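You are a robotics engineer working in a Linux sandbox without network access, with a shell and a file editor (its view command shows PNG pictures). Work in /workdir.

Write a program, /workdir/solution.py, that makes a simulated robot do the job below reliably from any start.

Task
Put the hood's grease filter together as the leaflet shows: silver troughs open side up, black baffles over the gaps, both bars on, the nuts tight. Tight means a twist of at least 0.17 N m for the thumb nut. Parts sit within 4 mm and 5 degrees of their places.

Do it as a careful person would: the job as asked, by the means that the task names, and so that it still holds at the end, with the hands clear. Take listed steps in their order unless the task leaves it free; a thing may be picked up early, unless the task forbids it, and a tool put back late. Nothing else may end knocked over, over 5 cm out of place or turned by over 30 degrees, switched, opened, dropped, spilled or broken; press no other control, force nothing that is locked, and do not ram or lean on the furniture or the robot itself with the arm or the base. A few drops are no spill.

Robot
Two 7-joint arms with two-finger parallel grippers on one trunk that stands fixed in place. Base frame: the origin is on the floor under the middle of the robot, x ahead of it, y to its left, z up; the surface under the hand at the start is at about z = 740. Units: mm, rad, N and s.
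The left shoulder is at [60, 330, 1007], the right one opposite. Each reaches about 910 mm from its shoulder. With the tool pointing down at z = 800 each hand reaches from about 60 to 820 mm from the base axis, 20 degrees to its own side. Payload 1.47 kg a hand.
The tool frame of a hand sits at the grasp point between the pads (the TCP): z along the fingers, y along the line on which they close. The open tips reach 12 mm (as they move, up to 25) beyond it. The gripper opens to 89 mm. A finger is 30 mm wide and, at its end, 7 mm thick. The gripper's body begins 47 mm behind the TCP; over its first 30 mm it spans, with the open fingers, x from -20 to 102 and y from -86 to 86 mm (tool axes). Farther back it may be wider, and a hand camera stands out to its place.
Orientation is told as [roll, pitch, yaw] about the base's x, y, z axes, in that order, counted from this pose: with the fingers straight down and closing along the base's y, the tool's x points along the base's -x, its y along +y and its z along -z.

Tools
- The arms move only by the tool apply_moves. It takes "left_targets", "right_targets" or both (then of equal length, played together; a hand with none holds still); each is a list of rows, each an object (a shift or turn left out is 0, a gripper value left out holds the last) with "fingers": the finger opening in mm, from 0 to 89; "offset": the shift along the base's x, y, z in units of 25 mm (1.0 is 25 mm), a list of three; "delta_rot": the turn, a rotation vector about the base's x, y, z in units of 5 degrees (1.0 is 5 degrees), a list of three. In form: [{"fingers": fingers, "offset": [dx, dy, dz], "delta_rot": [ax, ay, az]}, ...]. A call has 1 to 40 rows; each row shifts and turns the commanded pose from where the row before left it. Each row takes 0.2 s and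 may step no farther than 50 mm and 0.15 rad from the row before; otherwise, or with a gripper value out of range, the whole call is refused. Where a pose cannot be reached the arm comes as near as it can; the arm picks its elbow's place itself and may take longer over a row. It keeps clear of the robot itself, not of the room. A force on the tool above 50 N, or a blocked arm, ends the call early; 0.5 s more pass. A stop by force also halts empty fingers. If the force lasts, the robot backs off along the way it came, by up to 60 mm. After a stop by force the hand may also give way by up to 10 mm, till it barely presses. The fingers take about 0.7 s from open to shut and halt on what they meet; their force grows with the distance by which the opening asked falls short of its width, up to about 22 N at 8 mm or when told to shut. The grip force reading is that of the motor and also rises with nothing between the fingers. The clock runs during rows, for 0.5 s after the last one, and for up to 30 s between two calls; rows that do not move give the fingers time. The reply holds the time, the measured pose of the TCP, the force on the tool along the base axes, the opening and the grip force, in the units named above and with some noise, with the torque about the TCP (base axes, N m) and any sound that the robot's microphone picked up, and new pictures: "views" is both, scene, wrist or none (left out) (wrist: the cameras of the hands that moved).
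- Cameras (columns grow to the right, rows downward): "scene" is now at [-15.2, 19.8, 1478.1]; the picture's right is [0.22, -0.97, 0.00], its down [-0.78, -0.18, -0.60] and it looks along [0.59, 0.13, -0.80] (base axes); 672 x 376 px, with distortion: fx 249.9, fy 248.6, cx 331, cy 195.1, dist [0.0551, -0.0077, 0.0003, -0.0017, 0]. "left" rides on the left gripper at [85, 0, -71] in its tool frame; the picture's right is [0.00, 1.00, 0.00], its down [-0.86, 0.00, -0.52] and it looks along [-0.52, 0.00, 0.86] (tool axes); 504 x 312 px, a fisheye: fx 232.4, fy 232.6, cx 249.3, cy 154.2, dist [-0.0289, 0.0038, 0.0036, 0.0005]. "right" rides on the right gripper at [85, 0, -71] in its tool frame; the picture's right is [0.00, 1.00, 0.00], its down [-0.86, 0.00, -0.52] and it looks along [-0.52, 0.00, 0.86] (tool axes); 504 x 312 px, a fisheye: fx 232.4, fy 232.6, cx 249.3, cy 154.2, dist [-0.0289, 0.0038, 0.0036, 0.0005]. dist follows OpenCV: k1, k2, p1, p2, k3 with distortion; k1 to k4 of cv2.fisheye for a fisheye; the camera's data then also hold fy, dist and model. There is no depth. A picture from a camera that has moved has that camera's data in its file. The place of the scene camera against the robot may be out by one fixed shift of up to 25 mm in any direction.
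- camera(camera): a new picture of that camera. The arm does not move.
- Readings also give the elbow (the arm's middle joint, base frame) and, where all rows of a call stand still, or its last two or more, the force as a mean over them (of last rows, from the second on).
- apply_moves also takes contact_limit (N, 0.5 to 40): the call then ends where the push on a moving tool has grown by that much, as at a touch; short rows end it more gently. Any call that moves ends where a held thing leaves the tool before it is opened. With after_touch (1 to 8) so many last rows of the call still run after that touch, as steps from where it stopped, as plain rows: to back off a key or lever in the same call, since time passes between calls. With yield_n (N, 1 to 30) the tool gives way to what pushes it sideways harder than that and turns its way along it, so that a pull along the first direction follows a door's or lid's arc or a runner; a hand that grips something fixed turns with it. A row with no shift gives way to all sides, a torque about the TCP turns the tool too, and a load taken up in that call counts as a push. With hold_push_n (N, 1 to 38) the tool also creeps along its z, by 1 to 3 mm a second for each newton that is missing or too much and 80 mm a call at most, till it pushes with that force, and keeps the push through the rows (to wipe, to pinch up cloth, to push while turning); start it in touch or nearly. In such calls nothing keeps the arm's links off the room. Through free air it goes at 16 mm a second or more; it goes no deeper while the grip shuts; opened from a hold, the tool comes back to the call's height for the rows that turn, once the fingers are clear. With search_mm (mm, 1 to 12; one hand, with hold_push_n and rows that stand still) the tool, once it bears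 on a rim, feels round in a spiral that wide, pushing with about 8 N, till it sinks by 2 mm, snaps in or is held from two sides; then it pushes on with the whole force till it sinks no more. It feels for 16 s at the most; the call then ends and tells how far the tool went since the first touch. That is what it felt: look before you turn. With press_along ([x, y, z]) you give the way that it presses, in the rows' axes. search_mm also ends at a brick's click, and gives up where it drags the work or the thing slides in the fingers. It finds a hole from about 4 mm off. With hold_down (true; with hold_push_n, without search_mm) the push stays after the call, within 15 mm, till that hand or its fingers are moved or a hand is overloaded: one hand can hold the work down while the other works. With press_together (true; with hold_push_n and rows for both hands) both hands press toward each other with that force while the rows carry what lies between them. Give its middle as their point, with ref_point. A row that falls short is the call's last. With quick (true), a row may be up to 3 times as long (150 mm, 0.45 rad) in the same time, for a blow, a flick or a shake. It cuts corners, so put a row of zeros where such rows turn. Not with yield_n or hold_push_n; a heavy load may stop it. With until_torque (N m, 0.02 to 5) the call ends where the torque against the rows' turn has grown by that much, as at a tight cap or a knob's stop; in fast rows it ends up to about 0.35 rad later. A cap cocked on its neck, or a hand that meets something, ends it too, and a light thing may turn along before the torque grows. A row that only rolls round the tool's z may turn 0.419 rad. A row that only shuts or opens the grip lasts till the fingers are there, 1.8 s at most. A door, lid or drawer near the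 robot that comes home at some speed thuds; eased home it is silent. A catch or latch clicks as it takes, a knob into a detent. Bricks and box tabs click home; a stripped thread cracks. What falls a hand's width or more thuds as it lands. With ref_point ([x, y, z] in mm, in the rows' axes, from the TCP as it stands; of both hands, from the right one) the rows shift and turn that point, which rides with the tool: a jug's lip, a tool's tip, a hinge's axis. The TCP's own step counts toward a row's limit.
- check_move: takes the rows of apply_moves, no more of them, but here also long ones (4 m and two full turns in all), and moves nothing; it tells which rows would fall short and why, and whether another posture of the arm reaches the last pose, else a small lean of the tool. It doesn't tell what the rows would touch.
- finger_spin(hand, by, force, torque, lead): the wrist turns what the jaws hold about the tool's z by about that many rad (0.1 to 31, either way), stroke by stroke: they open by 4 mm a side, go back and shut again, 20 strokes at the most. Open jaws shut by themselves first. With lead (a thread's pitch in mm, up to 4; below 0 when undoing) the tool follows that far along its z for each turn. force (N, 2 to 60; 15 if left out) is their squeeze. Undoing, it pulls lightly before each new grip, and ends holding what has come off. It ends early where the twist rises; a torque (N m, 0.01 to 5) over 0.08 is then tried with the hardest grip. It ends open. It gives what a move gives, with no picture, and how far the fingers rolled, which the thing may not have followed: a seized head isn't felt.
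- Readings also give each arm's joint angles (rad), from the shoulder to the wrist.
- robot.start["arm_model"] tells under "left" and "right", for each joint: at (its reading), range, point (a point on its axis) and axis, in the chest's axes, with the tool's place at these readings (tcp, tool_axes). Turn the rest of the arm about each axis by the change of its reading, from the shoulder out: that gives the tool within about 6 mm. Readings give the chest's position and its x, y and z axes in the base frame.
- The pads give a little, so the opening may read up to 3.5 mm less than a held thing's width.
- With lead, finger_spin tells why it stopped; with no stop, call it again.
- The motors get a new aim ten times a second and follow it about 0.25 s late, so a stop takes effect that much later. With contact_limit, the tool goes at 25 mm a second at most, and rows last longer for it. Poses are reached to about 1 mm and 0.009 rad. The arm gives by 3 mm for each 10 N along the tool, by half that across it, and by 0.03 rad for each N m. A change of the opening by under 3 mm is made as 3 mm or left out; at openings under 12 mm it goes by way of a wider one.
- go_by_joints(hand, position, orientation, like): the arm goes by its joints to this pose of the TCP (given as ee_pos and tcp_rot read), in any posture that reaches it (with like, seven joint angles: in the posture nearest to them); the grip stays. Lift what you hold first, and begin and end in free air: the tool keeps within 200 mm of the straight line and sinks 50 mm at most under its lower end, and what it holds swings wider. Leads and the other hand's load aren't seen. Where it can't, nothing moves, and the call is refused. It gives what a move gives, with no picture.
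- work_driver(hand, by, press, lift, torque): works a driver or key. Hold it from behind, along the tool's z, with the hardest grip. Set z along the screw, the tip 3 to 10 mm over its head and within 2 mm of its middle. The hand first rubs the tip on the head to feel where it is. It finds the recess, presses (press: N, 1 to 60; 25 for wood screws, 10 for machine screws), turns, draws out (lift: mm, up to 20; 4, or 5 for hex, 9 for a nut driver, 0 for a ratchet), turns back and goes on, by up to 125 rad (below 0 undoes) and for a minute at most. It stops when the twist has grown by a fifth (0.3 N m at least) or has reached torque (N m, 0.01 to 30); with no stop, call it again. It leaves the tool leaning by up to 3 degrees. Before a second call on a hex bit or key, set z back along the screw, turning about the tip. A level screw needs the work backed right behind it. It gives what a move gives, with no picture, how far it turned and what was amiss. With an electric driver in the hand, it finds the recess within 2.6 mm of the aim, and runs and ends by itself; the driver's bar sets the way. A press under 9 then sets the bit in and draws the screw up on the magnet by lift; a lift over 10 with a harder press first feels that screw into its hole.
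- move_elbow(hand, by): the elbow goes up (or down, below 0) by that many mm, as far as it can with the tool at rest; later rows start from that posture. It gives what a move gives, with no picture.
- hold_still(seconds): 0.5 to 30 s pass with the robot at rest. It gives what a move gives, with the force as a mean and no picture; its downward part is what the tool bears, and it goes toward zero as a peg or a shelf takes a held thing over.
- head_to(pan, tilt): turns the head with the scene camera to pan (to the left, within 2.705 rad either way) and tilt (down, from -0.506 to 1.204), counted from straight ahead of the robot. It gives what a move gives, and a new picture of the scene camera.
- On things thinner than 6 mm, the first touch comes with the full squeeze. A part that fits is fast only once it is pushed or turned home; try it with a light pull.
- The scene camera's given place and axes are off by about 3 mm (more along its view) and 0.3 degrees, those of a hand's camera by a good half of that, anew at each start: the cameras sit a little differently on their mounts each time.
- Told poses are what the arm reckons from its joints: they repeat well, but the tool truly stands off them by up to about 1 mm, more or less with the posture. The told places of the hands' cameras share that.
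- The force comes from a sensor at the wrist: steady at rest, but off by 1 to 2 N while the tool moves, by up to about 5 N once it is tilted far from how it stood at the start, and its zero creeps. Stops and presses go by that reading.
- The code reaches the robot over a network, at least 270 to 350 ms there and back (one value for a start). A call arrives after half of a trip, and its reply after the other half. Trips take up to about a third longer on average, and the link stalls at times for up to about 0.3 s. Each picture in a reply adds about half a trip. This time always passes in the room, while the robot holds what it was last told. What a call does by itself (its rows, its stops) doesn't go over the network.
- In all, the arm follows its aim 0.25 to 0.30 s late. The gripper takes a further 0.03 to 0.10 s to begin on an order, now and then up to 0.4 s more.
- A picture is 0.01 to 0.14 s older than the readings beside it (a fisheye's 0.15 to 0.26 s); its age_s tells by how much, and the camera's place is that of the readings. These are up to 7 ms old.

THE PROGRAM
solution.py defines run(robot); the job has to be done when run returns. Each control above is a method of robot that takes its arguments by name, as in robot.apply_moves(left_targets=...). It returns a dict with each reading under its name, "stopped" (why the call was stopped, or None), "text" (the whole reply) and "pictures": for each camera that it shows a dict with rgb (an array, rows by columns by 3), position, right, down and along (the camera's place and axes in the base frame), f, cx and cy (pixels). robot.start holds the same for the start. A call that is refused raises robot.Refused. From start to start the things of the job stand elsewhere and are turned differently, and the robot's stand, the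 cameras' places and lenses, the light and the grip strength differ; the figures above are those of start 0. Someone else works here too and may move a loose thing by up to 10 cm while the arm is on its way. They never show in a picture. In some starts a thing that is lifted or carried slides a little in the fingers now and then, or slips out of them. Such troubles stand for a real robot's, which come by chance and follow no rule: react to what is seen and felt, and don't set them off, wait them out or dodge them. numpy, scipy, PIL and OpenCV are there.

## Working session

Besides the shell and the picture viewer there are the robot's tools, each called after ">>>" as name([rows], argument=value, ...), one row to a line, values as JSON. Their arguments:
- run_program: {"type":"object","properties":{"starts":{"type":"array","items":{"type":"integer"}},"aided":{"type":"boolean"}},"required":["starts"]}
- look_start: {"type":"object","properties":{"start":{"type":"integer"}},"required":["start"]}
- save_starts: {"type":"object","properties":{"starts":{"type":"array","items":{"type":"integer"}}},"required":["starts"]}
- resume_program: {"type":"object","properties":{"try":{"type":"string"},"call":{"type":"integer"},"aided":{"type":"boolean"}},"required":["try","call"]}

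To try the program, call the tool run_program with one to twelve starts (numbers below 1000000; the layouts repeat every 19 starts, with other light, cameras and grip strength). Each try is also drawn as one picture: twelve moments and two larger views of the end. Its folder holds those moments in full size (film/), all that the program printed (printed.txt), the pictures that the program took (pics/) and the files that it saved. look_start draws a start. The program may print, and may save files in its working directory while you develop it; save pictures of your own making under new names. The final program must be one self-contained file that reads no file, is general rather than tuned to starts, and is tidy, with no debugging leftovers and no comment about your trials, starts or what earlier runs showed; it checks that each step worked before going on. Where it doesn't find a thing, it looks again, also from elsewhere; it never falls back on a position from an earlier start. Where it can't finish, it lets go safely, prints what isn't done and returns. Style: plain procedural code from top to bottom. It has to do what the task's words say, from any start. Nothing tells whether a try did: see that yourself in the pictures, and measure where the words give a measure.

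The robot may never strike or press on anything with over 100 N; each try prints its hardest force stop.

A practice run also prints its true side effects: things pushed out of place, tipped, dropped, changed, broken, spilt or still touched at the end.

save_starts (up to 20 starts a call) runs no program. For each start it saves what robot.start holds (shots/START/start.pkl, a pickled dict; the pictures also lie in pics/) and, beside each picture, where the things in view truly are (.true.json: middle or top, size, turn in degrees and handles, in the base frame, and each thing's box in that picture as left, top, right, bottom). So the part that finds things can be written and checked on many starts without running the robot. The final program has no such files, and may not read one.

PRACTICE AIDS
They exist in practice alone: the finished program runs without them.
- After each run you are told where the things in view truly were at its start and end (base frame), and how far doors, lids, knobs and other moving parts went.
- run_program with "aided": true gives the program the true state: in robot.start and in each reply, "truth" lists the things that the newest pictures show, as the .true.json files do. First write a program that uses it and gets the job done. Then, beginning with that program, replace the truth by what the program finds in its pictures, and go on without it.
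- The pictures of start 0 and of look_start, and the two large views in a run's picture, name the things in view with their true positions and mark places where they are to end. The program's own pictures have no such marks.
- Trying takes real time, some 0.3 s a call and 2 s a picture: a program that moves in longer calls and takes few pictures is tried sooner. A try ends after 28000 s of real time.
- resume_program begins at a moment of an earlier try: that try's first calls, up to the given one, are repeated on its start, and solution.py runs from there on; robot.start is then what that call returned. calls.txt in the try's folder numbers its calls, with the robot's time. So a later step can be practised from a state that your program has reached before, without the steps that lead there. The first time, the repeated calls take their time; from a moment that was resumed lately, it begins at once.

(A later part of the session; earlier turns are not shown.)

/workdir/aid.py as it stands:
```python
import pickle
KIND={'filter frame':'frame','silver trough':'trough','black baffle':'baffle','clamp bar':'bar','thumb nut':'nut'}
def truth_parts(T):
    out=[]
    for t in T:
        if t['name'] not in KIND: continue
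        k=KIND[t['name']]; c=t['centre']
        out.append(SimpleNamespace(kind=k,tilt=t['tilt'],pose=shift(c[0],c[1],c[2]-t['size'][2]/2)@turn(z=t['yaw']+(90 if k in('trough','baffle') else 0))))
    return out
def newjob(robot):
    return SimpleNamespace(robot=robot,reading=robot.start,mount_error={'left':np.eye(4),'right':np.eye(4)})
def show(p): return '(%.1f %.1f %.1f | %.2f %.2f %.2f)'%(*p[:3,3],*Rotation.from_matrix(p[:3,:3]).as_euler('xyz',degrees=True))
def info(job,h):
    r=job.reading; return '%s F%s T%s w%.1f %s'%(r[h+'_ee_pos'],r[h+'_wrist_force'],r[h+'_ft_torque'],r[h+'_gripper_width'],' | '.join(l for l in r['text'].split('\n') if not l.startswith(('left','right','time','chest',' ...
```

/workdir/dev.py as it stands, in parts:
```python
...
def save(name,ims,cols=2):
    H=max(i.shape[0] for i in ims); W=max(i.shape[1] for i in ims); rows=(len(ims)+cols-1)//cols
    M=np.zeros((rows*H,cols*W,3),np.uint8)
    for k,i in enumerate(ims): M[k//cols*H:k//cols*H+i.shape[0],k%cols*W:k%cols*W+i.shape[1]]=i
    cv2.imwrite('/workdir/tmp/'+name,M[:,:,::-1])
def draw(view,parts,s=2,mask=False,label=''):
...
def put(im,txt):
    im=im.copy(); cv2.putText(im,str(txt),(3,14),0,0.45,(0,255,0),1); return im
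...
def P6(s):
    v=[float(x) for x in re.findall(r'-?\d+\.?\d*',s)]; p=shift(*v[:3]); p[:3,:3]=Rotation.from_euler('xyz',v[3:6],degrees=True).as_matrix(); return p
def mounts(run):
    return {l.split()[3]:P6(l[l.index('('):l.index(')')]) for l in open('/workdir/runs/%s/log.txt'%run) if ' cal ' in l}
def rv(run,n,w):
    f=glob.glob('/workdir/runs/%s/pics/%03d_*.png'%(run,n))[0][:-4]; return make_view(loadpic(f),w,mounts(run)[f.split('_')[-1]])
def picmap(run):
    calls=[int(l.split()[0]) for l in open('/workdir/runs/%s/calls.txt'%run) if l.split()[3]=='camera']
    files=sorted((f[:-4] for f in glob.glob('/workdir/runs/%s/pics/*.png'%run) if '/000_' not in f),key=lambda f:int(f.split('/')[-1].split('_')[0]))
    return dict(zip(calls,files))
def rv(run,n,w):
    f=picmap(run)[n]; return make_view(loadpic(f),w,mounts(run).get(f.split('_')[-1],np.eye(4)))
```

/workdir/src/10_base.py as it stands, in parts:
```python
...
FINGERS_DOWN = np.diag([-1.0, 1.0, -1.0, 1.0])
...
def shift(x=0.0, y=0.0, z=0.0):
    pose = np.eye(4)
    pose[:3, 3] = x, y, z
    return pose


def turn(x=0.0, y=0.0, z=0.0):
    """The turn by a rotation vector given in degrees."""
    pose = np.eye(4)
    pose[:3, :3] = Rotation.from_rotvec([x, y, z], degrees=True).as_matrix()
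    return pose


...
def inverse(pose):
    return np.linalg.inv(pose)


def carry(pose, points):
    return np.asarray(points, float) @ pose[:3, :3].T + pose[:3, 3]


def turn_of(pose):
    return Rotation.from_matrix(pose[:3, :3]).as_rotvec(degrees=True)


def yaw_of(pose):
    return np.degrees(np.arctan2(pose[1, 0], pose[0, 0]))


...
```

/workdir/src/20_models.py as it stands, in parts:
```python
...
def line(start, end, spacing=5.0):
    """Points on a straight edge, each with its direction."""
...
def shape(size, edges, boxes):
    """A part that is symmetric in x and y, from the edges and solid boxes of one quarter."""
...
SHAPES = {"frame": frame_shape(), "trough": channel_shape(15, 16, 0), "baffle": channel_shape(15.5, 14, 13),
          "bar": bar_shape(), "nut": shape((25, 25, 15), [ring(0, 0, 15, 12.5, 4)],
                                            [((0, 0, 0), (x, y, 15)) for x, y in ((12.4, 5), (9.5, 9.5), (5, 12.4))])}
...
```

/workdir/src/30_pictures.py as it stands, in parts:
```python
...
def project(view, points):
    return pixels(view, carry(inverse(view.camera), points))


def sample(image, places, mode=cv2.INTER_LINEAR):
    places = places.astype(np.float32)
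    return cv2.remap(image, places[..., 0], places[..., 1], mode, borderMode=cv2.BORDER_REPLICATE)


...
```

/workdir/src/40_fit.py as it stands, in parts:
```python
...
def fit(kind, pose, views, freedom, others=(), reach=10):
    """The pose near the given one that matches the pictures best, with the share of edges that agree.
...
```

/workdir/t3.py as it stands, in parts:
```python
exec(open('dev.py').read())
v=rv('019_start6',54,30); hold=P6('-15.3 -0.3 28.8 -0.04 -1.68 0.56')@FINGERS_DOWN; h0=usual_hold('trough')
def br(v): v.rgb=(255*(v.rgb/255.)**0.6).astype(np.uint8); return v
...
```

```bash
cd /workdir && for d in runs/022_*; do echo $d; ls -l --time-style=full-iso $d | awk '{print $7,$9}' | cut -c1-8,19- | tr '\n' ' '; echo; ls $d/pics/*.png | wc -l; done; nproc; cut -c1-200 runs/022_start4/log.txt | grep -v ' aim ' | grep -E 'examine|SETBACK|trough \('
```

```text
runs/022_start0
  00:00:00 calls.txt 23:13:55 film 00:00:00 film.png 23:13:33 log.txt 23:13:33 pics 23:13:33 printed.txt 23:06:44 solution.py 
104
runs/022_start1
  00:00:00 calls.txt 23:46:41 film 00:00:00 film.png 23:45:16 log.txt 23:45:16 pics 23:45:20 printed.txt 23:06:44 solution.py 
356
runs/022_start3
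  00:00:00 calls.txt 23:23:39 film 00:00:00 film.png 23:22:48 log.txt 23:22:47 pics 23:22:48 printed.txt 23:06:43 solution.py 
204
runs/022_start4
  00:00:00 calls.txt 23:14:30 film 00:00:00 film.png 23:14:08 log.txt 23:14:08 pics 23:14:08 printed.txt 23:06:43 solution.py 
106
2
  24    38     trough (500,324,746|0.87) (561,324,746|0.81) (621,324,743|0.67) (741,322,746|0.63) (794,384,740|0.46)
  62   123 examine left trough (500.4 321.5 749.2 | 4.81 -0.46 89.48) 0.68 err[-1.   1.4  1.2] t0
  89   160 examine left trough (563.0 320.9 748.3 | -4.93 -0.97 89.63) 0.65 err[0.3 0.8 0.3] t0
 116   198 examine left trough (622.9 320.9 747.4 | -4.19 -1.15 89.77) 0.60 err[ 0.3  1.8 -0.7] t0
 144   246 examine left trough (743.1 319.4 748.3 | -4.70 -0.63 89.62) 0.64 err[0.5 1.3 0.3] t0
 169   290 examine left trough (800.1 377.9 745.7 | -16.98 -0.24 91.52) 0.50 err[0.8 0.8 0.4] t18
 169   290 SETBACK the trough is not where it was seen | [759.9, 353.9, 824.3] F[0.2, -0.1, -0.4] T[0.0, 0.03, 0.01] w88.8 
 192   326     trough (679,56,740|0.70)
 200   353 examine left trough (679.7 42.8 742.6 | 5.83 -0.35 99.96) 0.52 err[28.5  5.9 -1.4] t0
 200   353 SETBACK the trough is not where it was seen | [651.3, 22.2, 823.9] F[0.7, 0.3, 0.1] T[-0.05, 0.09, 0.0] w88.8 
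 223   394     trough (797,378,740|0.52)
 231   423 examine left trough (801.2 377.8 739.3 | -6.11 1.79 91.33) 0.44 err[ 3.3  1.  -5.8] t18
 231   423 SETBACK the trough is not where it was seen | [762.0, 347.6, 824.9] F[0.5, -0.2, 0.0] T[0.02, 0.07, -0.01] w88.8 
 254   461     trough (678,56,741|0.50)
 262   488 examine left trough (678.2 47.4 739.9 | -5.64 -0.86 100.12) 0.00 err[25.5 10.2 -4.1] t0
 262   488 SETBACK the trough is not where it was seen | [649.9, 21.2, 824.8] F[0.7, -0.5, 0.6] T[0.09, 0.09, 0.0] w88.8 
```

```bash
cd /workdir && cut -c1-190 runs/022_start1/log.txt | grep -v ' aim ' | sed -n '6,110p' | grep -vE '^ *[0-9]+ +[0-9]+ +(baffle|bar|nut) '
```

```text
  30    60 cal right (0.4 -0.9 1.9 | -0.05 0.07 0.04) (581.3 10.7 740.0 | -0.01 -0.00 9.84) [0.82 0.79 0.75]
  38    80 cal left (-0.3 0.4 0.4 | -0.15 0.07 0.04) (580.6 11.7 740.0 | -0.01 -0.00 9.65) [0.67 0.7  0.7 ]
  42    85    frame (580.8 11.3 740.2 | -0.01 -0.00 9.74) 0.72 err[-0.3  0.3  0.2] t0
  45    90    grip (450.1 -11.2 775.7 | 0.00 0.00 99.74) w5/18 room 5.0 shallow 0.0 exact 0 cost 3.3 seen 0.62 0.4
  49    96    shut [451.0, -11.8, 774.8] F[-0.2, 0.3, 0.1] T[-0.04, 0.04, -0.11] w5.1 
  50    98    slid [-20.   0.   0.] [431.3, -11.5, 774.8] F[2.1, -0.7, 0.0] T[-0.07, 0.08, -0.09] w4.8 
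  56   107    frame (561.3 11.6 740.1 | -0.00 -0.00 9.94) 0.70 err[ 0.3 -0.4  0.1] t0
  62   115 examine left trough (458.9 247.9 744.4 | -5.55 1.59 124.11) 0.64 err[ 0.2  0.6 -2.7] t6
  65   118    grip (464.6 234.6 773.5 | -5.55 1.59 124.11) w30/43 room 5.0 shallow 1.2 exact 0 cost -6.9 seen 0.79 0.7
  69   124    shut [465.2, 233.7, 773.3] F[0.3, 0.2, 0.1] T[-0.01, 0.05, -0.01] w30.0 
  73   134    down (381.3 -153.4 765.3 | 0.00 0.00 90.00) above 4.0 True
  83   151 examine right trough (382.1 -140.2 740.0 | -4.00 0.24 90.29) 0.65 err[ 0.6 -0.2  0. ] t0
  86   154    grip (381.4 -125.3 767.7 | 0.00 -0.00 -89.60) w30/43 room 5.0 shallow 0.0 exact 1 cost -10.5 seen 0.64 0.2
  94   164    shut [381.4, -125.2, 766.6] F[0.0, 0.2, 0.5] T[-0.14, 0.03, -0.01] w30.0 
  97   170    hold (-15.1 0.2 26.0 | 0.05 -0.33 0.05) 0.71
  97   170    frame (561.4 11.5 739.6 | -0.00 0.00 10.03) 0.80 err[ 0.4 -0.5 -0.4] t0
 104   178    laid 1.2 [653.0, 42.5, 771.0] F[0.5, 0.1, -0.4] T[-0.03, 0.02, -0.03] w30.0 stopped in row 10 (righ
 108   183    seat trough 4 (-1.3 -0.3 1.3 | -0.93 0.04 0.23) 0.81
 116   196 examine left trough (566.0 265.9 748.7 | -4.57 -0.74 90.30) 0.63 err[0.3 0.8 0.6] t0
 119   199    grip (565.0 251.4 775.7 | -0.00 -0.00 90.24) w30/43 room 5.0 shallow 0.0 exact 1 cost -10.5 seen 0.75 1.1
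 125   207    shut [566.1, 250.2, 775.2] F[0.7, 0.1, 0.4] T[-0.13, 0.1, 0.0] w30.0 
 128   212    hold (-15.8 0.1 27.7 | 0.01 -0.58 -0.01) 0.58
 128   212    frame (560.6 11.8 740.1 | -0.01 0.00 9.96) 0.65 err[-0.4 -0.2  0.1] t0
 135   219    laid 17.0 [612.0, 3.8, 789.0] F[0.6, 0.3, 0.5] T[-0.16, 0.05, 0.01] w30.0 stopped in row 5 (left han
 136   227    stir -0.3 [611.3, 3.6, 771.5] F[0.9, -0.2, 2.1] T[0.34, 0.12, -0.04] w30.0 
 140   232    seat trough 3 (-0.1 0.3 1.5 | -0.28 0.17 -0.14) 0.74
 146   240 examine left trough (626.2 266.3 747.4 | -4.03 -0.94 90.24) 0.67 err[ 0.6  1.2 -0.7] t0
 149   243    grip (625.7 251.4 775.7 | -0.00 -0.00 90.27) w30/43 room 5.0 shallow 0.0 exact 1 cost -10.5 seen 0.74 1.9
 157   253    shut [625.8, 250.8, 775.1] F[0.5, 0.3, 0.1] T[-0.1, 0.05, -0.01] w30.0 
 160   258    hold (-25.0 -0.1 30.0 | 0.01 0.26 -0.02) 0.56
 160   258    frame (560.5 10.9 739.9 | -0.00 0.00 9.88) 0.65 err[-1.5 -0.1 -0.1] t0
 167   265    laid 16.8 [564.4, -14.2, 790.5] F[0.3, -0.1, -0.2] T[-0.07, 0.03, -0.02] w30.0 stopped in row 4 (lef
 168   273    stir 16.9 [564.6, -15.3, 790.6] F[0.1, 0.2, 1.2] T[-0.22, -0.03, -0.03] w30.0 
 169   281    stir 16.4 [563.9, -15.5, 790.2] F[0.6, -0.3, 1.4] T[-0.24, 0.0, -0.02] w30.0 
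 172   284    hold (-27.1 -0.2 31.1 | -0.01 0.61 -0.03) 0.59
 172   284    frame (560.5 11.0 740.0 | -0.00 0.00 9.91) 0.68 err[-1.5  0.1 -0. ] t0
 175   288    laid 15.6 [565.4, -17.4, 790.5] F[0.3, 0.4, 0.7] T[-0.13, 0.07, -0.04] w30.0 stopped in row 5 (left 
 176   296    stir 15.1 [564.9, -17.9, 790.1] F[0.7, -1.0, 2.1] T[-0.23, 0.09, -0.02] w30.0 
 177   304    stir 15.1 [565.3, -17.9, 790.1] F[-0.5, -0.2, 2.2] T[-0.25, -0.02, -0.05] w30.0 
 180   307    hold (-28.9 -0.3 31.6 | -0.02 1.13 -0.03) 0.60
 180   307    frame (560.7 11.2 739.9 | -0.00 0.00 9.92) 0.66 err[-1.3  0.2 -0.1] t0
 185   313    laid 16.2 [566.5, -18.5, 791.1] F[0.2, 0.1, 0.2] T[-0.06, 0.04, -0.03] w30.0 stopped in row 5 (left 
 186   321    stir 16.0 [565.7, -19.2, 790.9] F[-0.6, 0.2, 2.9] T[-0.28, 0.0, -0.08] w30.0 
 187   329    stir 16.0 [565.9, -18.9, 790.9] F[0.3, -0.9, 2.1] T[-0.23, -0.03, -0.03] w30.0 
 190   332    hold (-31.3 -0.3 32.0 | -0.02 1.60 -0.03) 0.62
 190   332    frame (560.8 10.7 740.0 | -0.00 0.00 9.88) 0.65 err[-1.2 -0.3 -0. ] t0
 197   339    laid 15.7 [567.0, -21.8, 791.1] F[0.1, 0.0, 0.2] T[-0.06, 0.05, -0.02] w30.0 stopped in row 5 (left 
 198   347    stir 15.8 [565.8, -22.8, 791.1] F[0.4, -0.4, 2.5] T[-0.3, -0.02, -0.03] w30.0 
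 199   356    stir 15.8 [565.7, -23.2, 791.1] F[-0.3, 0.3, 3.1] T[-0.24, 0.02, -0.06] w30.0 
 202   358    hold (-32.8 -0.2 32.3 | 0.00 2.07 -0.03) 0.62
 202   358    frame (560.5 11.1 740.1 | -0.01 0.00 9.90) 0.67 err[-1.5  0.1  0.1] t0
 207   364    laid 16.2 [566.9, -22.1, 791.6] F[0.3, 0.4, 0.3] T[-0.1, 0.04, -0.01] w30.0 stopped in row 5 (left h
 208   372    stir 16.5 [566.3, -23.0, 791.7] F[0.8, -0.7, 2.1] T[-0.22, 0.02, -0.01] w30.0 
 209   380    stir 16.5 [566.5, -22.2, 791.7] F[0.6, -0.6, 2.3] T[-0.24, -0.06, 0.01] w30.0 
 212   383    hold (-31.8 -0.2 32.2 | 0.01 2.25 -0.06) 0.64
 212   383    frame (560.9 11.2 740.1 | -0.01 0.00 9.93) 0.65 err[-1.1  0.2  0.1] t0
 219   390    laid 16.6 [567.0, -23.1, 791.7] F[1.0, -0.3, -0.2] T[-0.05, 0.14, -0.01] w30.0 stopped in row 5 (lef
 220   398    stir 16.4 [567.6, -24.1, 791.6] F[0.2, -0.5, 2.1] T[-0.2, 0.04, -0.06] w30.0 
 221   406    stir 16.3 [566.6, -25.0, 791.5] F[-0.7, 0.4, 2.9] T[-0.27, 0.01, -0.08] w30.0 
 221   406 SETBACK the trough does not go into its place | [566.6, -25.0, 791.5] F[-0.7, 0.4, 2.9] T[-0.27, 0.01, -0.08] w30.0 
 221   406    truth [('frame', [562.0, 11.0, 759.0], 10.0, 0), ('trough', [608.0, 19.0, 752.0], 10.0, 0), ('trough', [564.0, -8.0, 780.0], 10.0, 2)]
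 225   415    down (380.7 -171.8 765.9 | 0.00 -2.25 90.00) above 2.9 True
 249   454 stock frame (561.3 10.4 740.0 | 0.00 0.00 9.93) 0.68 [np.float64(0.61), np.float64(0.32)] leaflet [805.  -6.] 0.98 2
 249   454     trough (684,265,748|0.73) (744,265,747|0.69) (381,-156,740|0.68)
 255   475 examine right trough (382.0 -156.1 740.4 | -4.29 0.60 90.31) 0.67 err[0.4 0.  0.4] t0
 258   478    grip (380.9 -141.5 767.7 | -0.00 -0.00 -89.79) w30/43 room 5.0 shallow 0.0 exact 1 cost -10.5 seen 0.65 0.2
 266   488    shut [380.4, -141.5, 767.0] F[-0.1, -0.6, 0.8] T[-0.08, 0.02, -0.05] w30.0 
 269   492    hold (-14.9 0.2 26.1 | 0.03 -0.36 0.10) 0.72
 269   492    frame (562.1 10.1 740.2 | -0.00 0.00 10.03) 0.85 err[ 0.1 -0.9  0.2] t0
 276   501    laid 0.7 [559.4, 24.1, 771.1] F[-0.2, -0.4, 0.7] T[-0.06, 0.0, -0.04] w30.0 stopped in row 10 (righ
 280   506    seat trough 2 (-0.5 -0.7 1.2 | 0.61 0.13 0.23) 0.80
 288   519 examine left trough (686.4 266.4 748.8 | -4.33 -0.21 90.12) 0.63 err[0.8 1.3 0.8] t0
 291   522    grip (685.3 251.7 775.7 | -0.00 -0.00 90.44) w30/43 room 5.0 shallow 0.0 exact 1 cost -10.5 seen 0.74 1.3
 295   529    shut [685.9, 250.9, 774.4] F[0.2, -0.2, 0.7] T[0.12, 0.08, 0.03] w30.0 
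 298   535    hold (-24.5 -0.3 29.6 | -0.00 0.05 0.10) 0.57
 298   535    frame (561.0 11.1 739.8 | -0.00 0.00 9.79) 0.66 err[-1.   0.1 -0.2] t0
 303   541    laid 16.6 [518.1, -22.5, 789.9] F[0.5, -0.2, -0.4] T[-0.01, 0.05, 0.0] w30.0 stopped in row 4 (left 
 304   549    stir 16.0 [518.2, -22.8, 789.4] F[0.4, -0.7, 1.7] T[-0.23, 0.02, 0.0] w30.0 
 305   557    stir 15.8 [517.6, -23.6, 789.2] F[-0.4, 0.2, 2.8] T[-0.21, 0.02, -0.06] w30.0 
 308   560    hold (-25.1 -0.3 30.0 | 0.01 0.43 0.08) 0.58
 308   560    frame (560.4 10.8 739.9 | -0.00 0.00 9.81) 0.69 err[-1.6 -0.2 -0.1] t0
 315   569    laid 15.8 [517.5, -22.7, 789.5] F[0.3, 0.5, 0.7] T[-0.1, 0.07, -0.01] w30.0 stopped in row 5 (left h
 316   577    stir 15.2 [517.4, -23.2, 789.1] F[0.4, -0.9, 1.8] T[-0.19, 0.03, -0.02] w30.0 
 317   585    stir 15.2 [517.4, -23.6, 789.1] F[-0.1, -0.8, 2.1] T[-0.19, 0.08, -0.07] w30.0 
 320   588    hold (-23.2 -0.4 29.5 | 0.03 0.62 0.11) 0.57
 320   588    frame (560.9 11.2 740.2 | -0.00 0.00 9.85) 0.72 err[-1.1  0.2  0.2] t0
 323   592    laid 15.7 [518.7, -21.6, 789.3] F[0.2, -0.2, 0.2] T[0.01, 0.07, -0.02] w30.0 stopped in row 5 (left 
 324   600    stir 14.9 [518.0, -21.3, 788.7] F[0.7, -0.9, 1.5] T[-0.19, 0.12, 0.0] w30.0 
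 325   608    stir 14.7 [517.8, -22.3, 788.5] F[-0.5, -0.6, 2.6] T[-0.24, 0.08, -0.07] w30.0 
 328   611    hold (-22.4 -0.4 29.2 | 0.05 0.67 0.15) 0.59
 328   611    frame (560.8 11.0 740.1 | -0.00 0.00 9.88) 0.69 err[-1.2 -0.   0.1] t0
 335   618    laid 16.5 [517.9, -20.6, 789.5] F[0.5, 0.3, 0.6] T[-0.06, 0.07, 0.0] w30.0 stopped in row 5 (left ha
 336   627    stir 15.9 [517.1, -21.0, 789.0] F[0.5, -0.8, 1.8] T[-0.2, 0.09, -0.04] w30.0 
 337   635    stir 15.2 [516.8, -22.2, 788.4] F[-0.7, 0.0, 3.0] T[-0.24, 0.03, -0.08] w30.0 
 340   637    hold (-24.4 -0.5 29.7 | 0.07 1.04 0.15) 0.59
 340   637    frame (560.8 11.3 740.0 | -0.00 0.00 9.82) 0.67 err[-1.2  0.3 -0. ] t0
 347   645    laid 16.1 [518.5, -21.0, 789.3] F[0.7, -0.5, 0.3] T[-0.01, 0.08, 0.0] w30.0 stopped in row 4 (left h
 348   653    stir 16.1 [517.2, -22.1, 789.3] F[0.3, -0.9, 2.6] T[-0.19, 0.01, -0.01] w30.0 
 349   661    stir 16.0 [517.5, -21.9, 789.2] F[0.1, -1.1, 2.3] T[-0.22, 0.06, -0.05] w30.0 
 352   664    hold (-26.8 -0.4 30.3 | 0.09 1.54 0.12) 0.57
 352   664    frame (560.8 11.0 739.8 | -0.00 0.00 9.82) 0.66 err[-1.2 -0.  -0.2] t0
 357   670    laid 15.9 [519.2, -27.4, 789.4] F[0.4, 0.2, 0.4] T[-0.07, 0.09, -0.01] w30.0 stopped in row 5 (left 
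```

```bash
cd /workdir && cat > /tmp/v1.py <<'EOF'
exec(open('/workdir/dev.py').read())
run='022_start1'; pm=picmap(run)
ims=[]
for n,h in ((160,(-25.0,-0.1,30.0)),(160,(-15,0,26.5)),(97,(-15.1,0.2,26))):
    v=rv(run,n,30); hold=shift(*h)@FINGERS_DOWN
    ims.append(draw(v,[('trough',v.tool@hold)],2,label=str(h)))
v=rv(run,160,30); ims.append(draw(v,[],2))
save('m.png',ims)
EOF
python3 /tmp/v1.py
```

```text
(no output)
```

View /workdir/tmp/m.png

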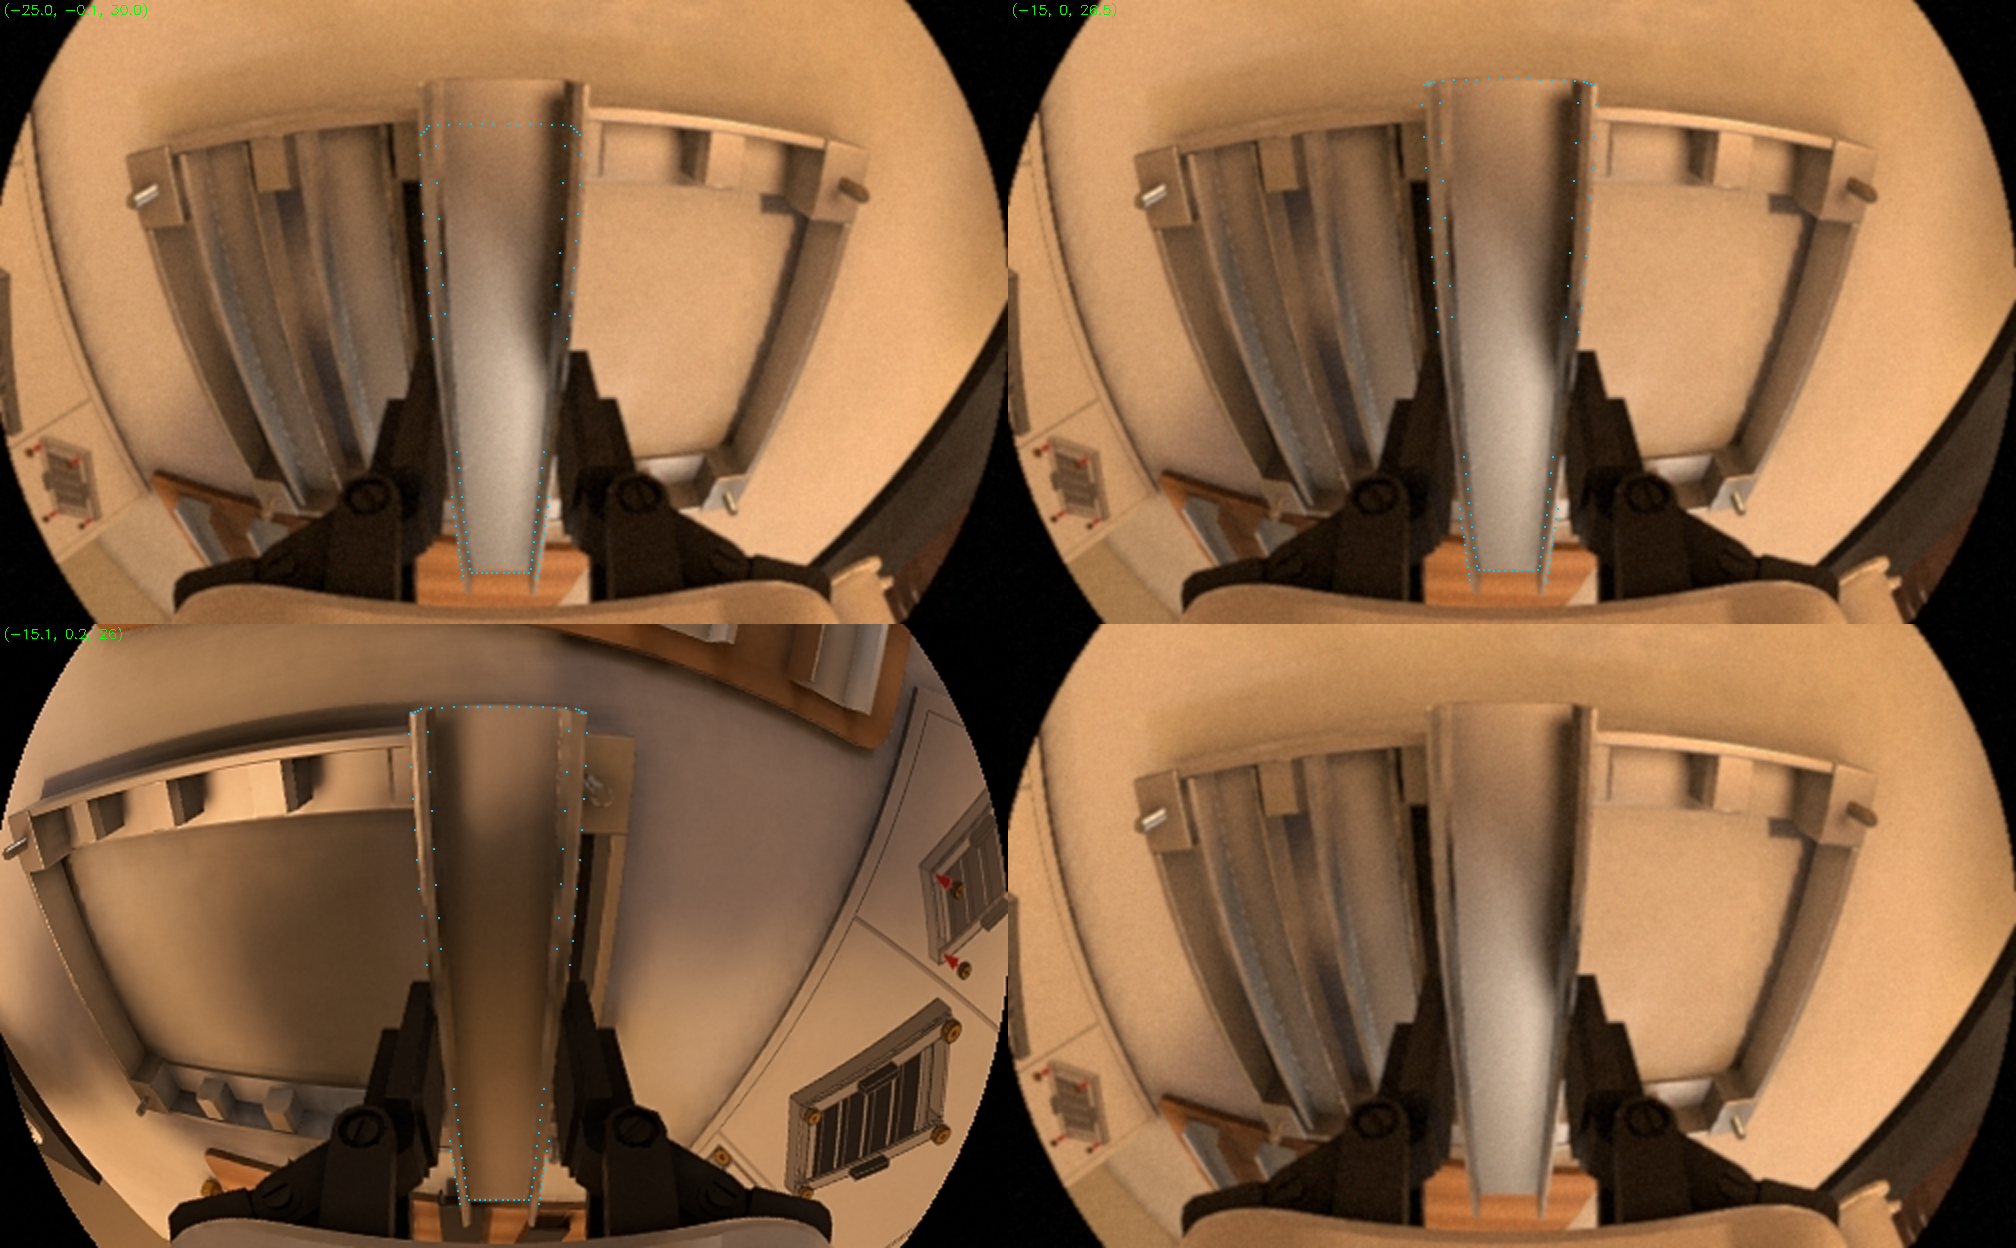

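```bash
cd /workdir && cat > /tmp/v2.py <<'EOF'
exec(open('/workdir/dev.py').read())
ims=[]
for run,n in (('022_start1',160),('022_start1',97),('022_start0',72),('019_start6',54),('022_start4',None),('022_start3',None)):
    if n is None: n=[int(l.split()[0]) for l in open('/workdir/runs/%s/log.txt'%run) if ' hold ' in l][0]
    v=rv(run,n,30); hold=v.tool@shift(-15,0,26.7)@FINGERS_DOWN
    for z in (16,):
        g=np.dstack(np.meshgrid(np.arange(-105,105,0.25),np.arange(-20,20,0.2))); g=np.dstack([g,np.full(g.shape[:2],z)])
        im=sample(v.rgb,project(v,carry(hold,g)),cv2.INTER_CUBIC)
        im=np.clip(im*(170/np.percentile(im,90)),0,255).astype(np.uint8)
        for y in (-15,-13,13,15): im[int((y+20)/0.2),::20]=(0,255,255)
        for x in (-95,95): im[::10,int((x+105)/0.25)]=(0,255,255)
        ims.append(put(im,'%s %d'%(run,n)))
save('m.png',ims,2)
EOF
python3 /tmp/v2.py
```

```text
(no output)
```

View /workdir/tmp/m.png

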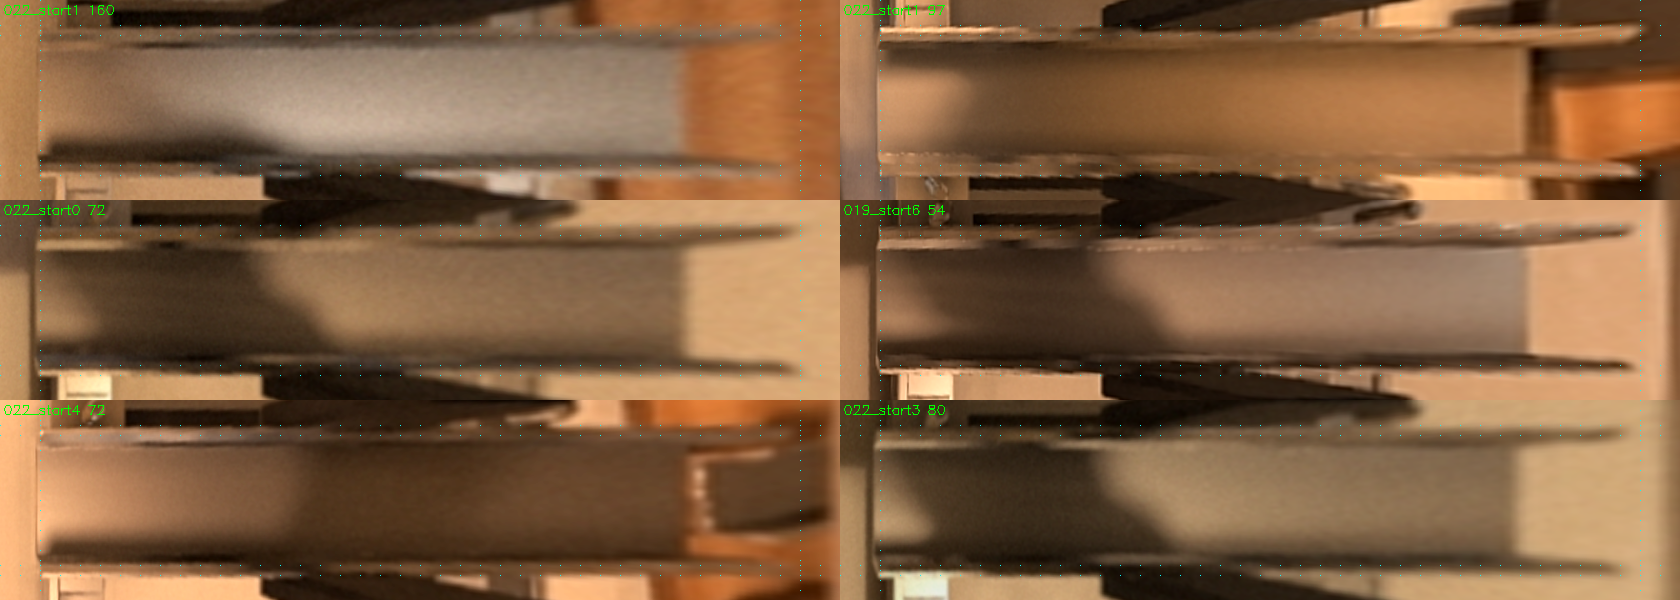

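```bash
cd /workdir && ls runs/022_start1/pics | head -5; cat > ds.py <<'EOF'
exec(open('/workdir/dev.py').read())
def events(run,kind):
    """examine triples with flat true pose, and hold views"""
    L=open('/workdir/runs/%s/log.txt'%run).read().split('\n'); pm=picmap(run); calls=sorted(pm); E=[];H=[]
    for l in L:
        w=l.split()
        if len(w)>4 and w[2]=='examine' and w[4]==kind and 'err[' in l:
            n=int(w[0]); pose=P6(l[l.index('('):l.index(')')]); err=np.array([float(x) for x in re.findall(r'-?\d+\.?\d*',l[l.index('err[')+4:l.index(']')])]); t=int(w[-1][1:])
            if np.abs(err).max()>8: continue
            c=carry(pose,(0,0,{'trough':8,'baffle':7,'bar':11,'nut':7.5}[kind]))-err
            E.append(SimpleNamespace(run=run,n=n,calls=[k for k in calls if k<=n][-3:],pose=pose,centre=c,tilt=t,score=float(w[-1-len(l[l.index('err['):].split())])))
        if len(w)>4 and w[2]=='examine': last=w[4]
        if len(w)>4 and w[2]=='hold' and last==kind: H.append(SimpleNamespace(run=run,n=int(w[0]),hold=P6(l[l.index('('):l.index(')')])@FINGERS_DOWN))
    return E,H
EOF
cat > /tmp/c1.py <<'EOF'
exec(open('/workdir/ds.py').read())
kind='trough'
E=[];H=[]
for r in ('022_start0','022_start1','022_start3','022_start4','019_start6'):
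    e,h=events(r,kind); E+=[x for x in e if x.tilt==0][:5]; H+=h[:3]
for e in E:
    e.views=[rv(e.run,n,89) for n in e.calls]; e.flat=shift(*e.centre[:2],round(e.centre[2])-8)@turn(z=yaw_of(e.pose))
for h in H:
    v=rv(h.run,h.n,30); h.views=[SimpleNamespace(**{**vars(v),"camera":inverse(v.tool)@v.camera})]
def chan(half,height,t,tz,L=95,inner_top=False):
    inner=half-t
    edges=[line((0,half,z),(L,half,z),6) for z in (0,height)]
    edges+=[line((L,half,0),(L,half,height),4),line((L,0,tz),(L,half,tz),2.5),line((0,inner,tz),(L,inner,tz),9)]
    if inner_top: edges+=[line((0,inner,height),(L,inner,height),9)]
    return shape((190,2*half,height),edges,[((0,inner,0),(L,half,height)),((0,0,0),(L,half,tz))])
def ev(*a,**k):
    SHAPES[kind]=chan(*a,**k)
    s=[fit(kind,e.flat,e.views,(1,1,0,0,0,0.4),reach=5)[1] for e in E]
    t=[fit(kind,shift(-15,0,26.7)@FINGERS_DOWN,h.views,(1,.15,0.5,.1,.2,0.1),reach=5)[1] for h in H]
    f=[inverse(e.flat)@fit(kind,e.flat,e.views,(3,2,3,6,1.5,1.5))[0] for e in E]
    f=np.array([np.r_[carry(x,(0,0,8))-(0,0,8),turn_of(x)] for x in f])
    print(a,k,'flat %.3f hold %.3f'%(np.mean(s),np.mean(t)),'free mean',f.mean(0).round(1),'rms',np.sqrt((f**2).mean(0)).round(1),flush=True)
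print(len(E),len(H))
ev(15,16,1,1); ev(15,16,2,2); ev(14.7,16,1.7,2); ev(15,15.5,2,2); ev(14.7,15.5,1.7,1.5); ev(15,16,2,2,inner_top=True); ev(14.7,15.5,1.7,2,inner_top=True);ev(14.4,15.5,1.5,2)
EOF
time python3 /tmp/c1.py
```

```text
000_left.json
000_left.png
000_right.json
000_right.png
000_scene.json
24 15
(15, 16, 1, 1) {} flat 0.600 hold 0.607 free mean [ 0.3  0.1  0.3 -0.3 -0.5 -0.1] rms [0.8 0.8 0.9 4.4 0.7 0.2]
(15, 16, 2, 2) {} flat 0.631 hold 0.644 free mean [ 0.2  0.3 -0.5  0.7 -0.4 -0. ] rms [0.8 0.6 1.1 2.  0.6 0.2]
(14.7, 16, 1.7, 2) {} flat 0.655 hold 0.663 free mean [ 0.2  0.1 -0.4  1.8 -0.4 -0. ] rms [0.8 0.5 0.8 2.1 0.6 0.2]
(15, 15.5, 2, 2) {} flat 0.633 hold 0.650 free mean [ 0.2  0.3 -0.2  0.9 -0.3 -0. ] rms [0.9 0.6 1.  2.  0.5 0.2]
(14.7, 15.5, 1.7, 1.5) {} flat 0.657 hold 0.661 free mean [ 0.2  0.1  0.   1.8 -0.4 -0. ] rms [0.8 0.5 0.6 2.1 0.6 0.2]
(15, 16, 2, 2) {'inner_top': True} flat 0.609 hold 0.589 free mean [ 0.2  0.5  0.2 -0.1  0.1 -0.1] rms [0.8 0.7 1.4 2.1 0.5 0.2]
(14.7, 15.5, 1.7, 2) {'inner_top': True} flat 0.607 hold 0.619 free mean [ 0.2  0.3  0.5  1.   0.1 -0. ] rms [0.8 0.6 1.5 1.8 0.5 0.2]
(14.4, 15.5, 1.5, 2) {} flat 0.663 hold 0.672 free mean [ 0.2  0.1  0.2  2.5 -0.1 -0.1] rms [0.8 0.4 0.6 2.8 0.3 0.2]
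real	0m9.056s
user	0m16.405s
sys	0m0.299s
```

```bash
cd /workdir && cat > /tmp/c2.py <<'EOF'
exec(open('/tmp/c1.py').read().split('def chan')[0])
from scipy.optimize import minimize
def chan(p,sp=(6,6,9,4,2.5)):
    y1,z1,y2,z2,y3,z3,z4,y5,L=p
    edges=[line((0,y1,z1),(L,y1,z1),sp[0]),line((0,y2,z2),(L,y2,z2),sp[1]),line((0,y3,z3),(L,y3,z3),sp[2]),line((L,y5,1),(L,y5,z1),sp[3]),line((L,0,z4),(L,y3,z4),sp[4])]
    m=min(y1,y2,y5)
    return shape((190,30,16),edges,[((0,max(y3,13),z2),(L,m,z1)),((0,0,z2),(L,m,min(z3,z4)))])
def sc(p):
    SHAPES[kind]=chan(p)
    s=[fit(kind,e.flat,e.views,(1,1,0,0,0,0.4),reach=5)[1] for e in E]
    t=[fit(kind,shift(-15,0,26.7)@FINGERS_DOWN,h.views,(1,.15,0.5,.1,.2,0.1),reach=5)[1] for h in H]
    return 0.65*np.mean(s)+0.35*np.mean(t)
def ev(p,sp=(6,6,9,4,2.5)):
    SHAPES[kind]=chan(p,sp)
    r=[fit(kind,e.flat,e.views,(3,2,3,6,1.5,1.5)) for e in E]
    f=np.array([np.r_[carry(inverse(e.flat)@x[0],(0,0,8))-(0,0,8),turn_of(inverse(e.flat)@x[0])] for e,x in zip(E,r)])
    print(np.round(p,1),sp,'score %.3f min %.2f'%(np.mean([x[1] for x in r]),min(x[1] for x in r)),'mean',f.mean(0).round(1),'rms',np.sqrt((f**2).mean(0)).round(1),flush=True)
if __name__=='__main__':
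  p=np.array([14.5,15.6,14.8,0.3,13,2,1.8,14.5,95]); best=sc(p)
  for step in (0.5,0.5,0.25):
    for i in range(9):
        for d in (step,-step):
            q=p.copy(); q[i]+=d; s=sc(q)
            if s>best+0.0005: best,p=s,q; break
    print(best); ev(p)
EOF
time python3 /tmp/c2.py
```

```text
0.6803254655212382
[14.5 15.6 14.8  0.3 12.5  2.   2.3 14.  95. ] (6, 6, 9, 4, 2.5) score 0.699 min 0.62 mean [ 0.2  0.   0.1  1.8 -0.2 -0.1] rms [0.8 0.4 0.5 2.1 0.3 0.2]
0.690418278080315
[14.5 15.6 15.3  0.8 12.5  1.5  2.3 13.5 95. ] (6, 6, 9, 4, 2.5) score 0.698 min 0.63 mean [ 0.2 -0.2  0.1  0.1 -0.2 -0.2] rms [0.8 0.4 0.6 0.8 0.3 0.2]
0.6912442517294957
[14.5 15.6 15.3  1.  12.5  1.5  2.3 13.5 95. ] (6, 6, 9, 4, 2.5) score 0.699 min 0.63 mean [ 0.2 -0.2  0.   0.2 -0.2 -0.2] rms [0.8 0.4 0.6 0.8 0.3 0.2]
real	0m27.304s
user	0m51.622s
sys	0m1.741s
```

```bash
cd /workdir && cat > /tmp/c3.py <<'EOF'
exec(open('/workdir/ds.py').read())
kind='baffle'
E=[];H=[]
for r in ('022_start1','022_start3','019_start6'):
    e,h=events(r,kind); E+=[x for x in e if x.tilt==0][:6]; H+=h[:4]
for e in E:
    e.views=[rv(e.run,n,89) for n in e.calls]; e.flat=shift(*e.centre[:2],round(e.centre[2])-7)@turn(z=yaw_of(e.pose))
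for h in H:
    v=rv(h.run,h.n,31); h.views=[SimpleNamespace(**{**vars(v),"camera":inverse(v.tool)@v.camera})]; print(show(h.hold@FINGERS_DOWN))
def chan(p,sp=(6,6,4,2.5)):
    y1,z1,y2,z2,z4,y5,L=p
    edges=[line((0,y1,z1),(L,y1,z1),sp[0]),line((0,y2,z2),(L,y2,z2),sp[1]),line((L,y5,1),(L,y5,z1),sp[2]),line((L,0,z4),(L,y1,z4),sp[3])]
    m=min(y1,y2,y5)
    return shape((190,31,14),edges,[((0,13,z2),(L,m,min(z1,z4))),((0,0,12),(L,m,min(z1,z4)))])
def sc(p):
    SHAPES[kind]=chan(p)
    s=[fit(kind,e.flat,e.views,(1,1,0,0,0,0.4),reach=5)[1] for e in E]
    t=[fit(kind,shift(-15,0,26.7)@FINGERS_DOWN,h.views,(1,.15,0.5,.1,.2,0.1),reach=5)[1] for h in H]
    return 0.65*np.mean(s)+0.35*np.mean(t)
def ev(p,sp=(6,6,4,2.5)):
    SHAPES[kind]=chan(p,sp)
    r=[fit(kind,e.flat,e.views,(3,2,3,6,1.5,1.5)) for e in E]
    f=np.array([np.r_[carry(inverse(e.flat)@x[0],(0,0,7))-(0,0,7),turn_of(inverse(e.flat)@x[0])] for e,x in zip(E,r)])
    print(np.round(p,1),sp,'score %.3f min %.2f'%(np.mean([x[1] for x in r]),min(x[1] for x in r)),'mean',f.mean(0).round(1),'rms',np.sqrt((f**2).mean(0)).round(1),flush=True)
p=np.array([15.5,14,15.5,0,14,15.5,95.]); best=sc(p); print(best); ev(p)
for step in (0.5,0.5,0.5,0.25):
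    for i in range(7):
        for d in (step,-step):
            q=p.copy(); q[i]+=d; s=sc(q)
            if s>best+0.0005: best,p=s,q; break
    print(best); ev(p)
save('m.png',[draw(E[k].views[2],[(kind,fit(kind,E[k].flat,E[k].views,(1,1,0,0,0,0.4))[0])],2)[:,150:850] for k in (0,5,9)]+[draw(H[0].views[0],[(kind,shift(-15,0,26.7)@FINGERS_DOWN)],2)[:,150:850]])
EOF
time python3 /tmp/c3.py
```

```text
(-15.3 0.2 28.5 | 0.04 -0.12 -0.02)
(-15.2 0.1 31.3 | 0.01 -0.24 -0.14)
(-15.3 0.1 30.2 | 0.02 -0.16 -0.07)
(-15.1 0.1 30.3 | 0.02 -0.22 -0.03)
(-15.9 0.2 29.3 | 0.05 0.00 0.14)
(-15.5 0.2 29.5 | 0.04 0.21 0.15)
(-16.3 0.2 30.7 | 0.04 0.24 -0.10)
(-15.6 0.0 30.7 | 0.00 0.13 -0.07)
(-15.5 0.0 28.9 | -0.00 0.52 0.37)
(-15.6 0.1 29.7 | 0.01 0.50 0.25)
(-16.6 0.1 29.5 | 0.01 0.54 0.13)
0.7625907106883623
[15.5 14.  15.5  0.  14.  15.5 95. ] (6, 6, 4, 2.5) score 0.766 min 0.71 mean [-0.2  0.  -0.8 -2.4  0.1 -0. ] rms [0.7 0.4 1.1 2.8 0.2 0. ]
0.7820202377463372
[15.  14.  15.  -0.5 13.5 15.  95. ] (6, 6, 4, 2.5) score 0.763 min 0.70 mean [-0.1  0.1  0.3 -1.8 -0.  -0.1] rms [0.7 0.4 0.7 2.3 0.2 0.2]
0.7820202377463372
[15.  14.  15.  -0.5 13.5 15.  95. ] (6, 6, 4, 2.5) score 0.763 min 0.70 mean [-0.1  0.1  0.3 -1.8 -0.  -0.1] rms [0.7 0.4 0.7 2.3 0.2 0.2]
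0.7820202377463372
[15.  14.  15.  -0.5 13.5 15.  95. ] (6, 6, 4, 2.5) score 0.763 min 0.70 mean [-0.1  0.1  0.3 -1.8 -0.  -0.1] rms [0.7 0.4 0.7 2.3 0.2 0.2]
0.7888873180974278
[15.2 13.8 15.  -0.5 13.5 15.  95. ] (6, 6, 4, 2.5) score 0.774 min 0.71 mean [-0.2  0.1  0.  -1.9  0.1 -0.1] rms [0.7 0.4 0.6 2.4 0.1 0.1]
real	0m13.903s
user	0m26.727s
sys	0m0.088s
```

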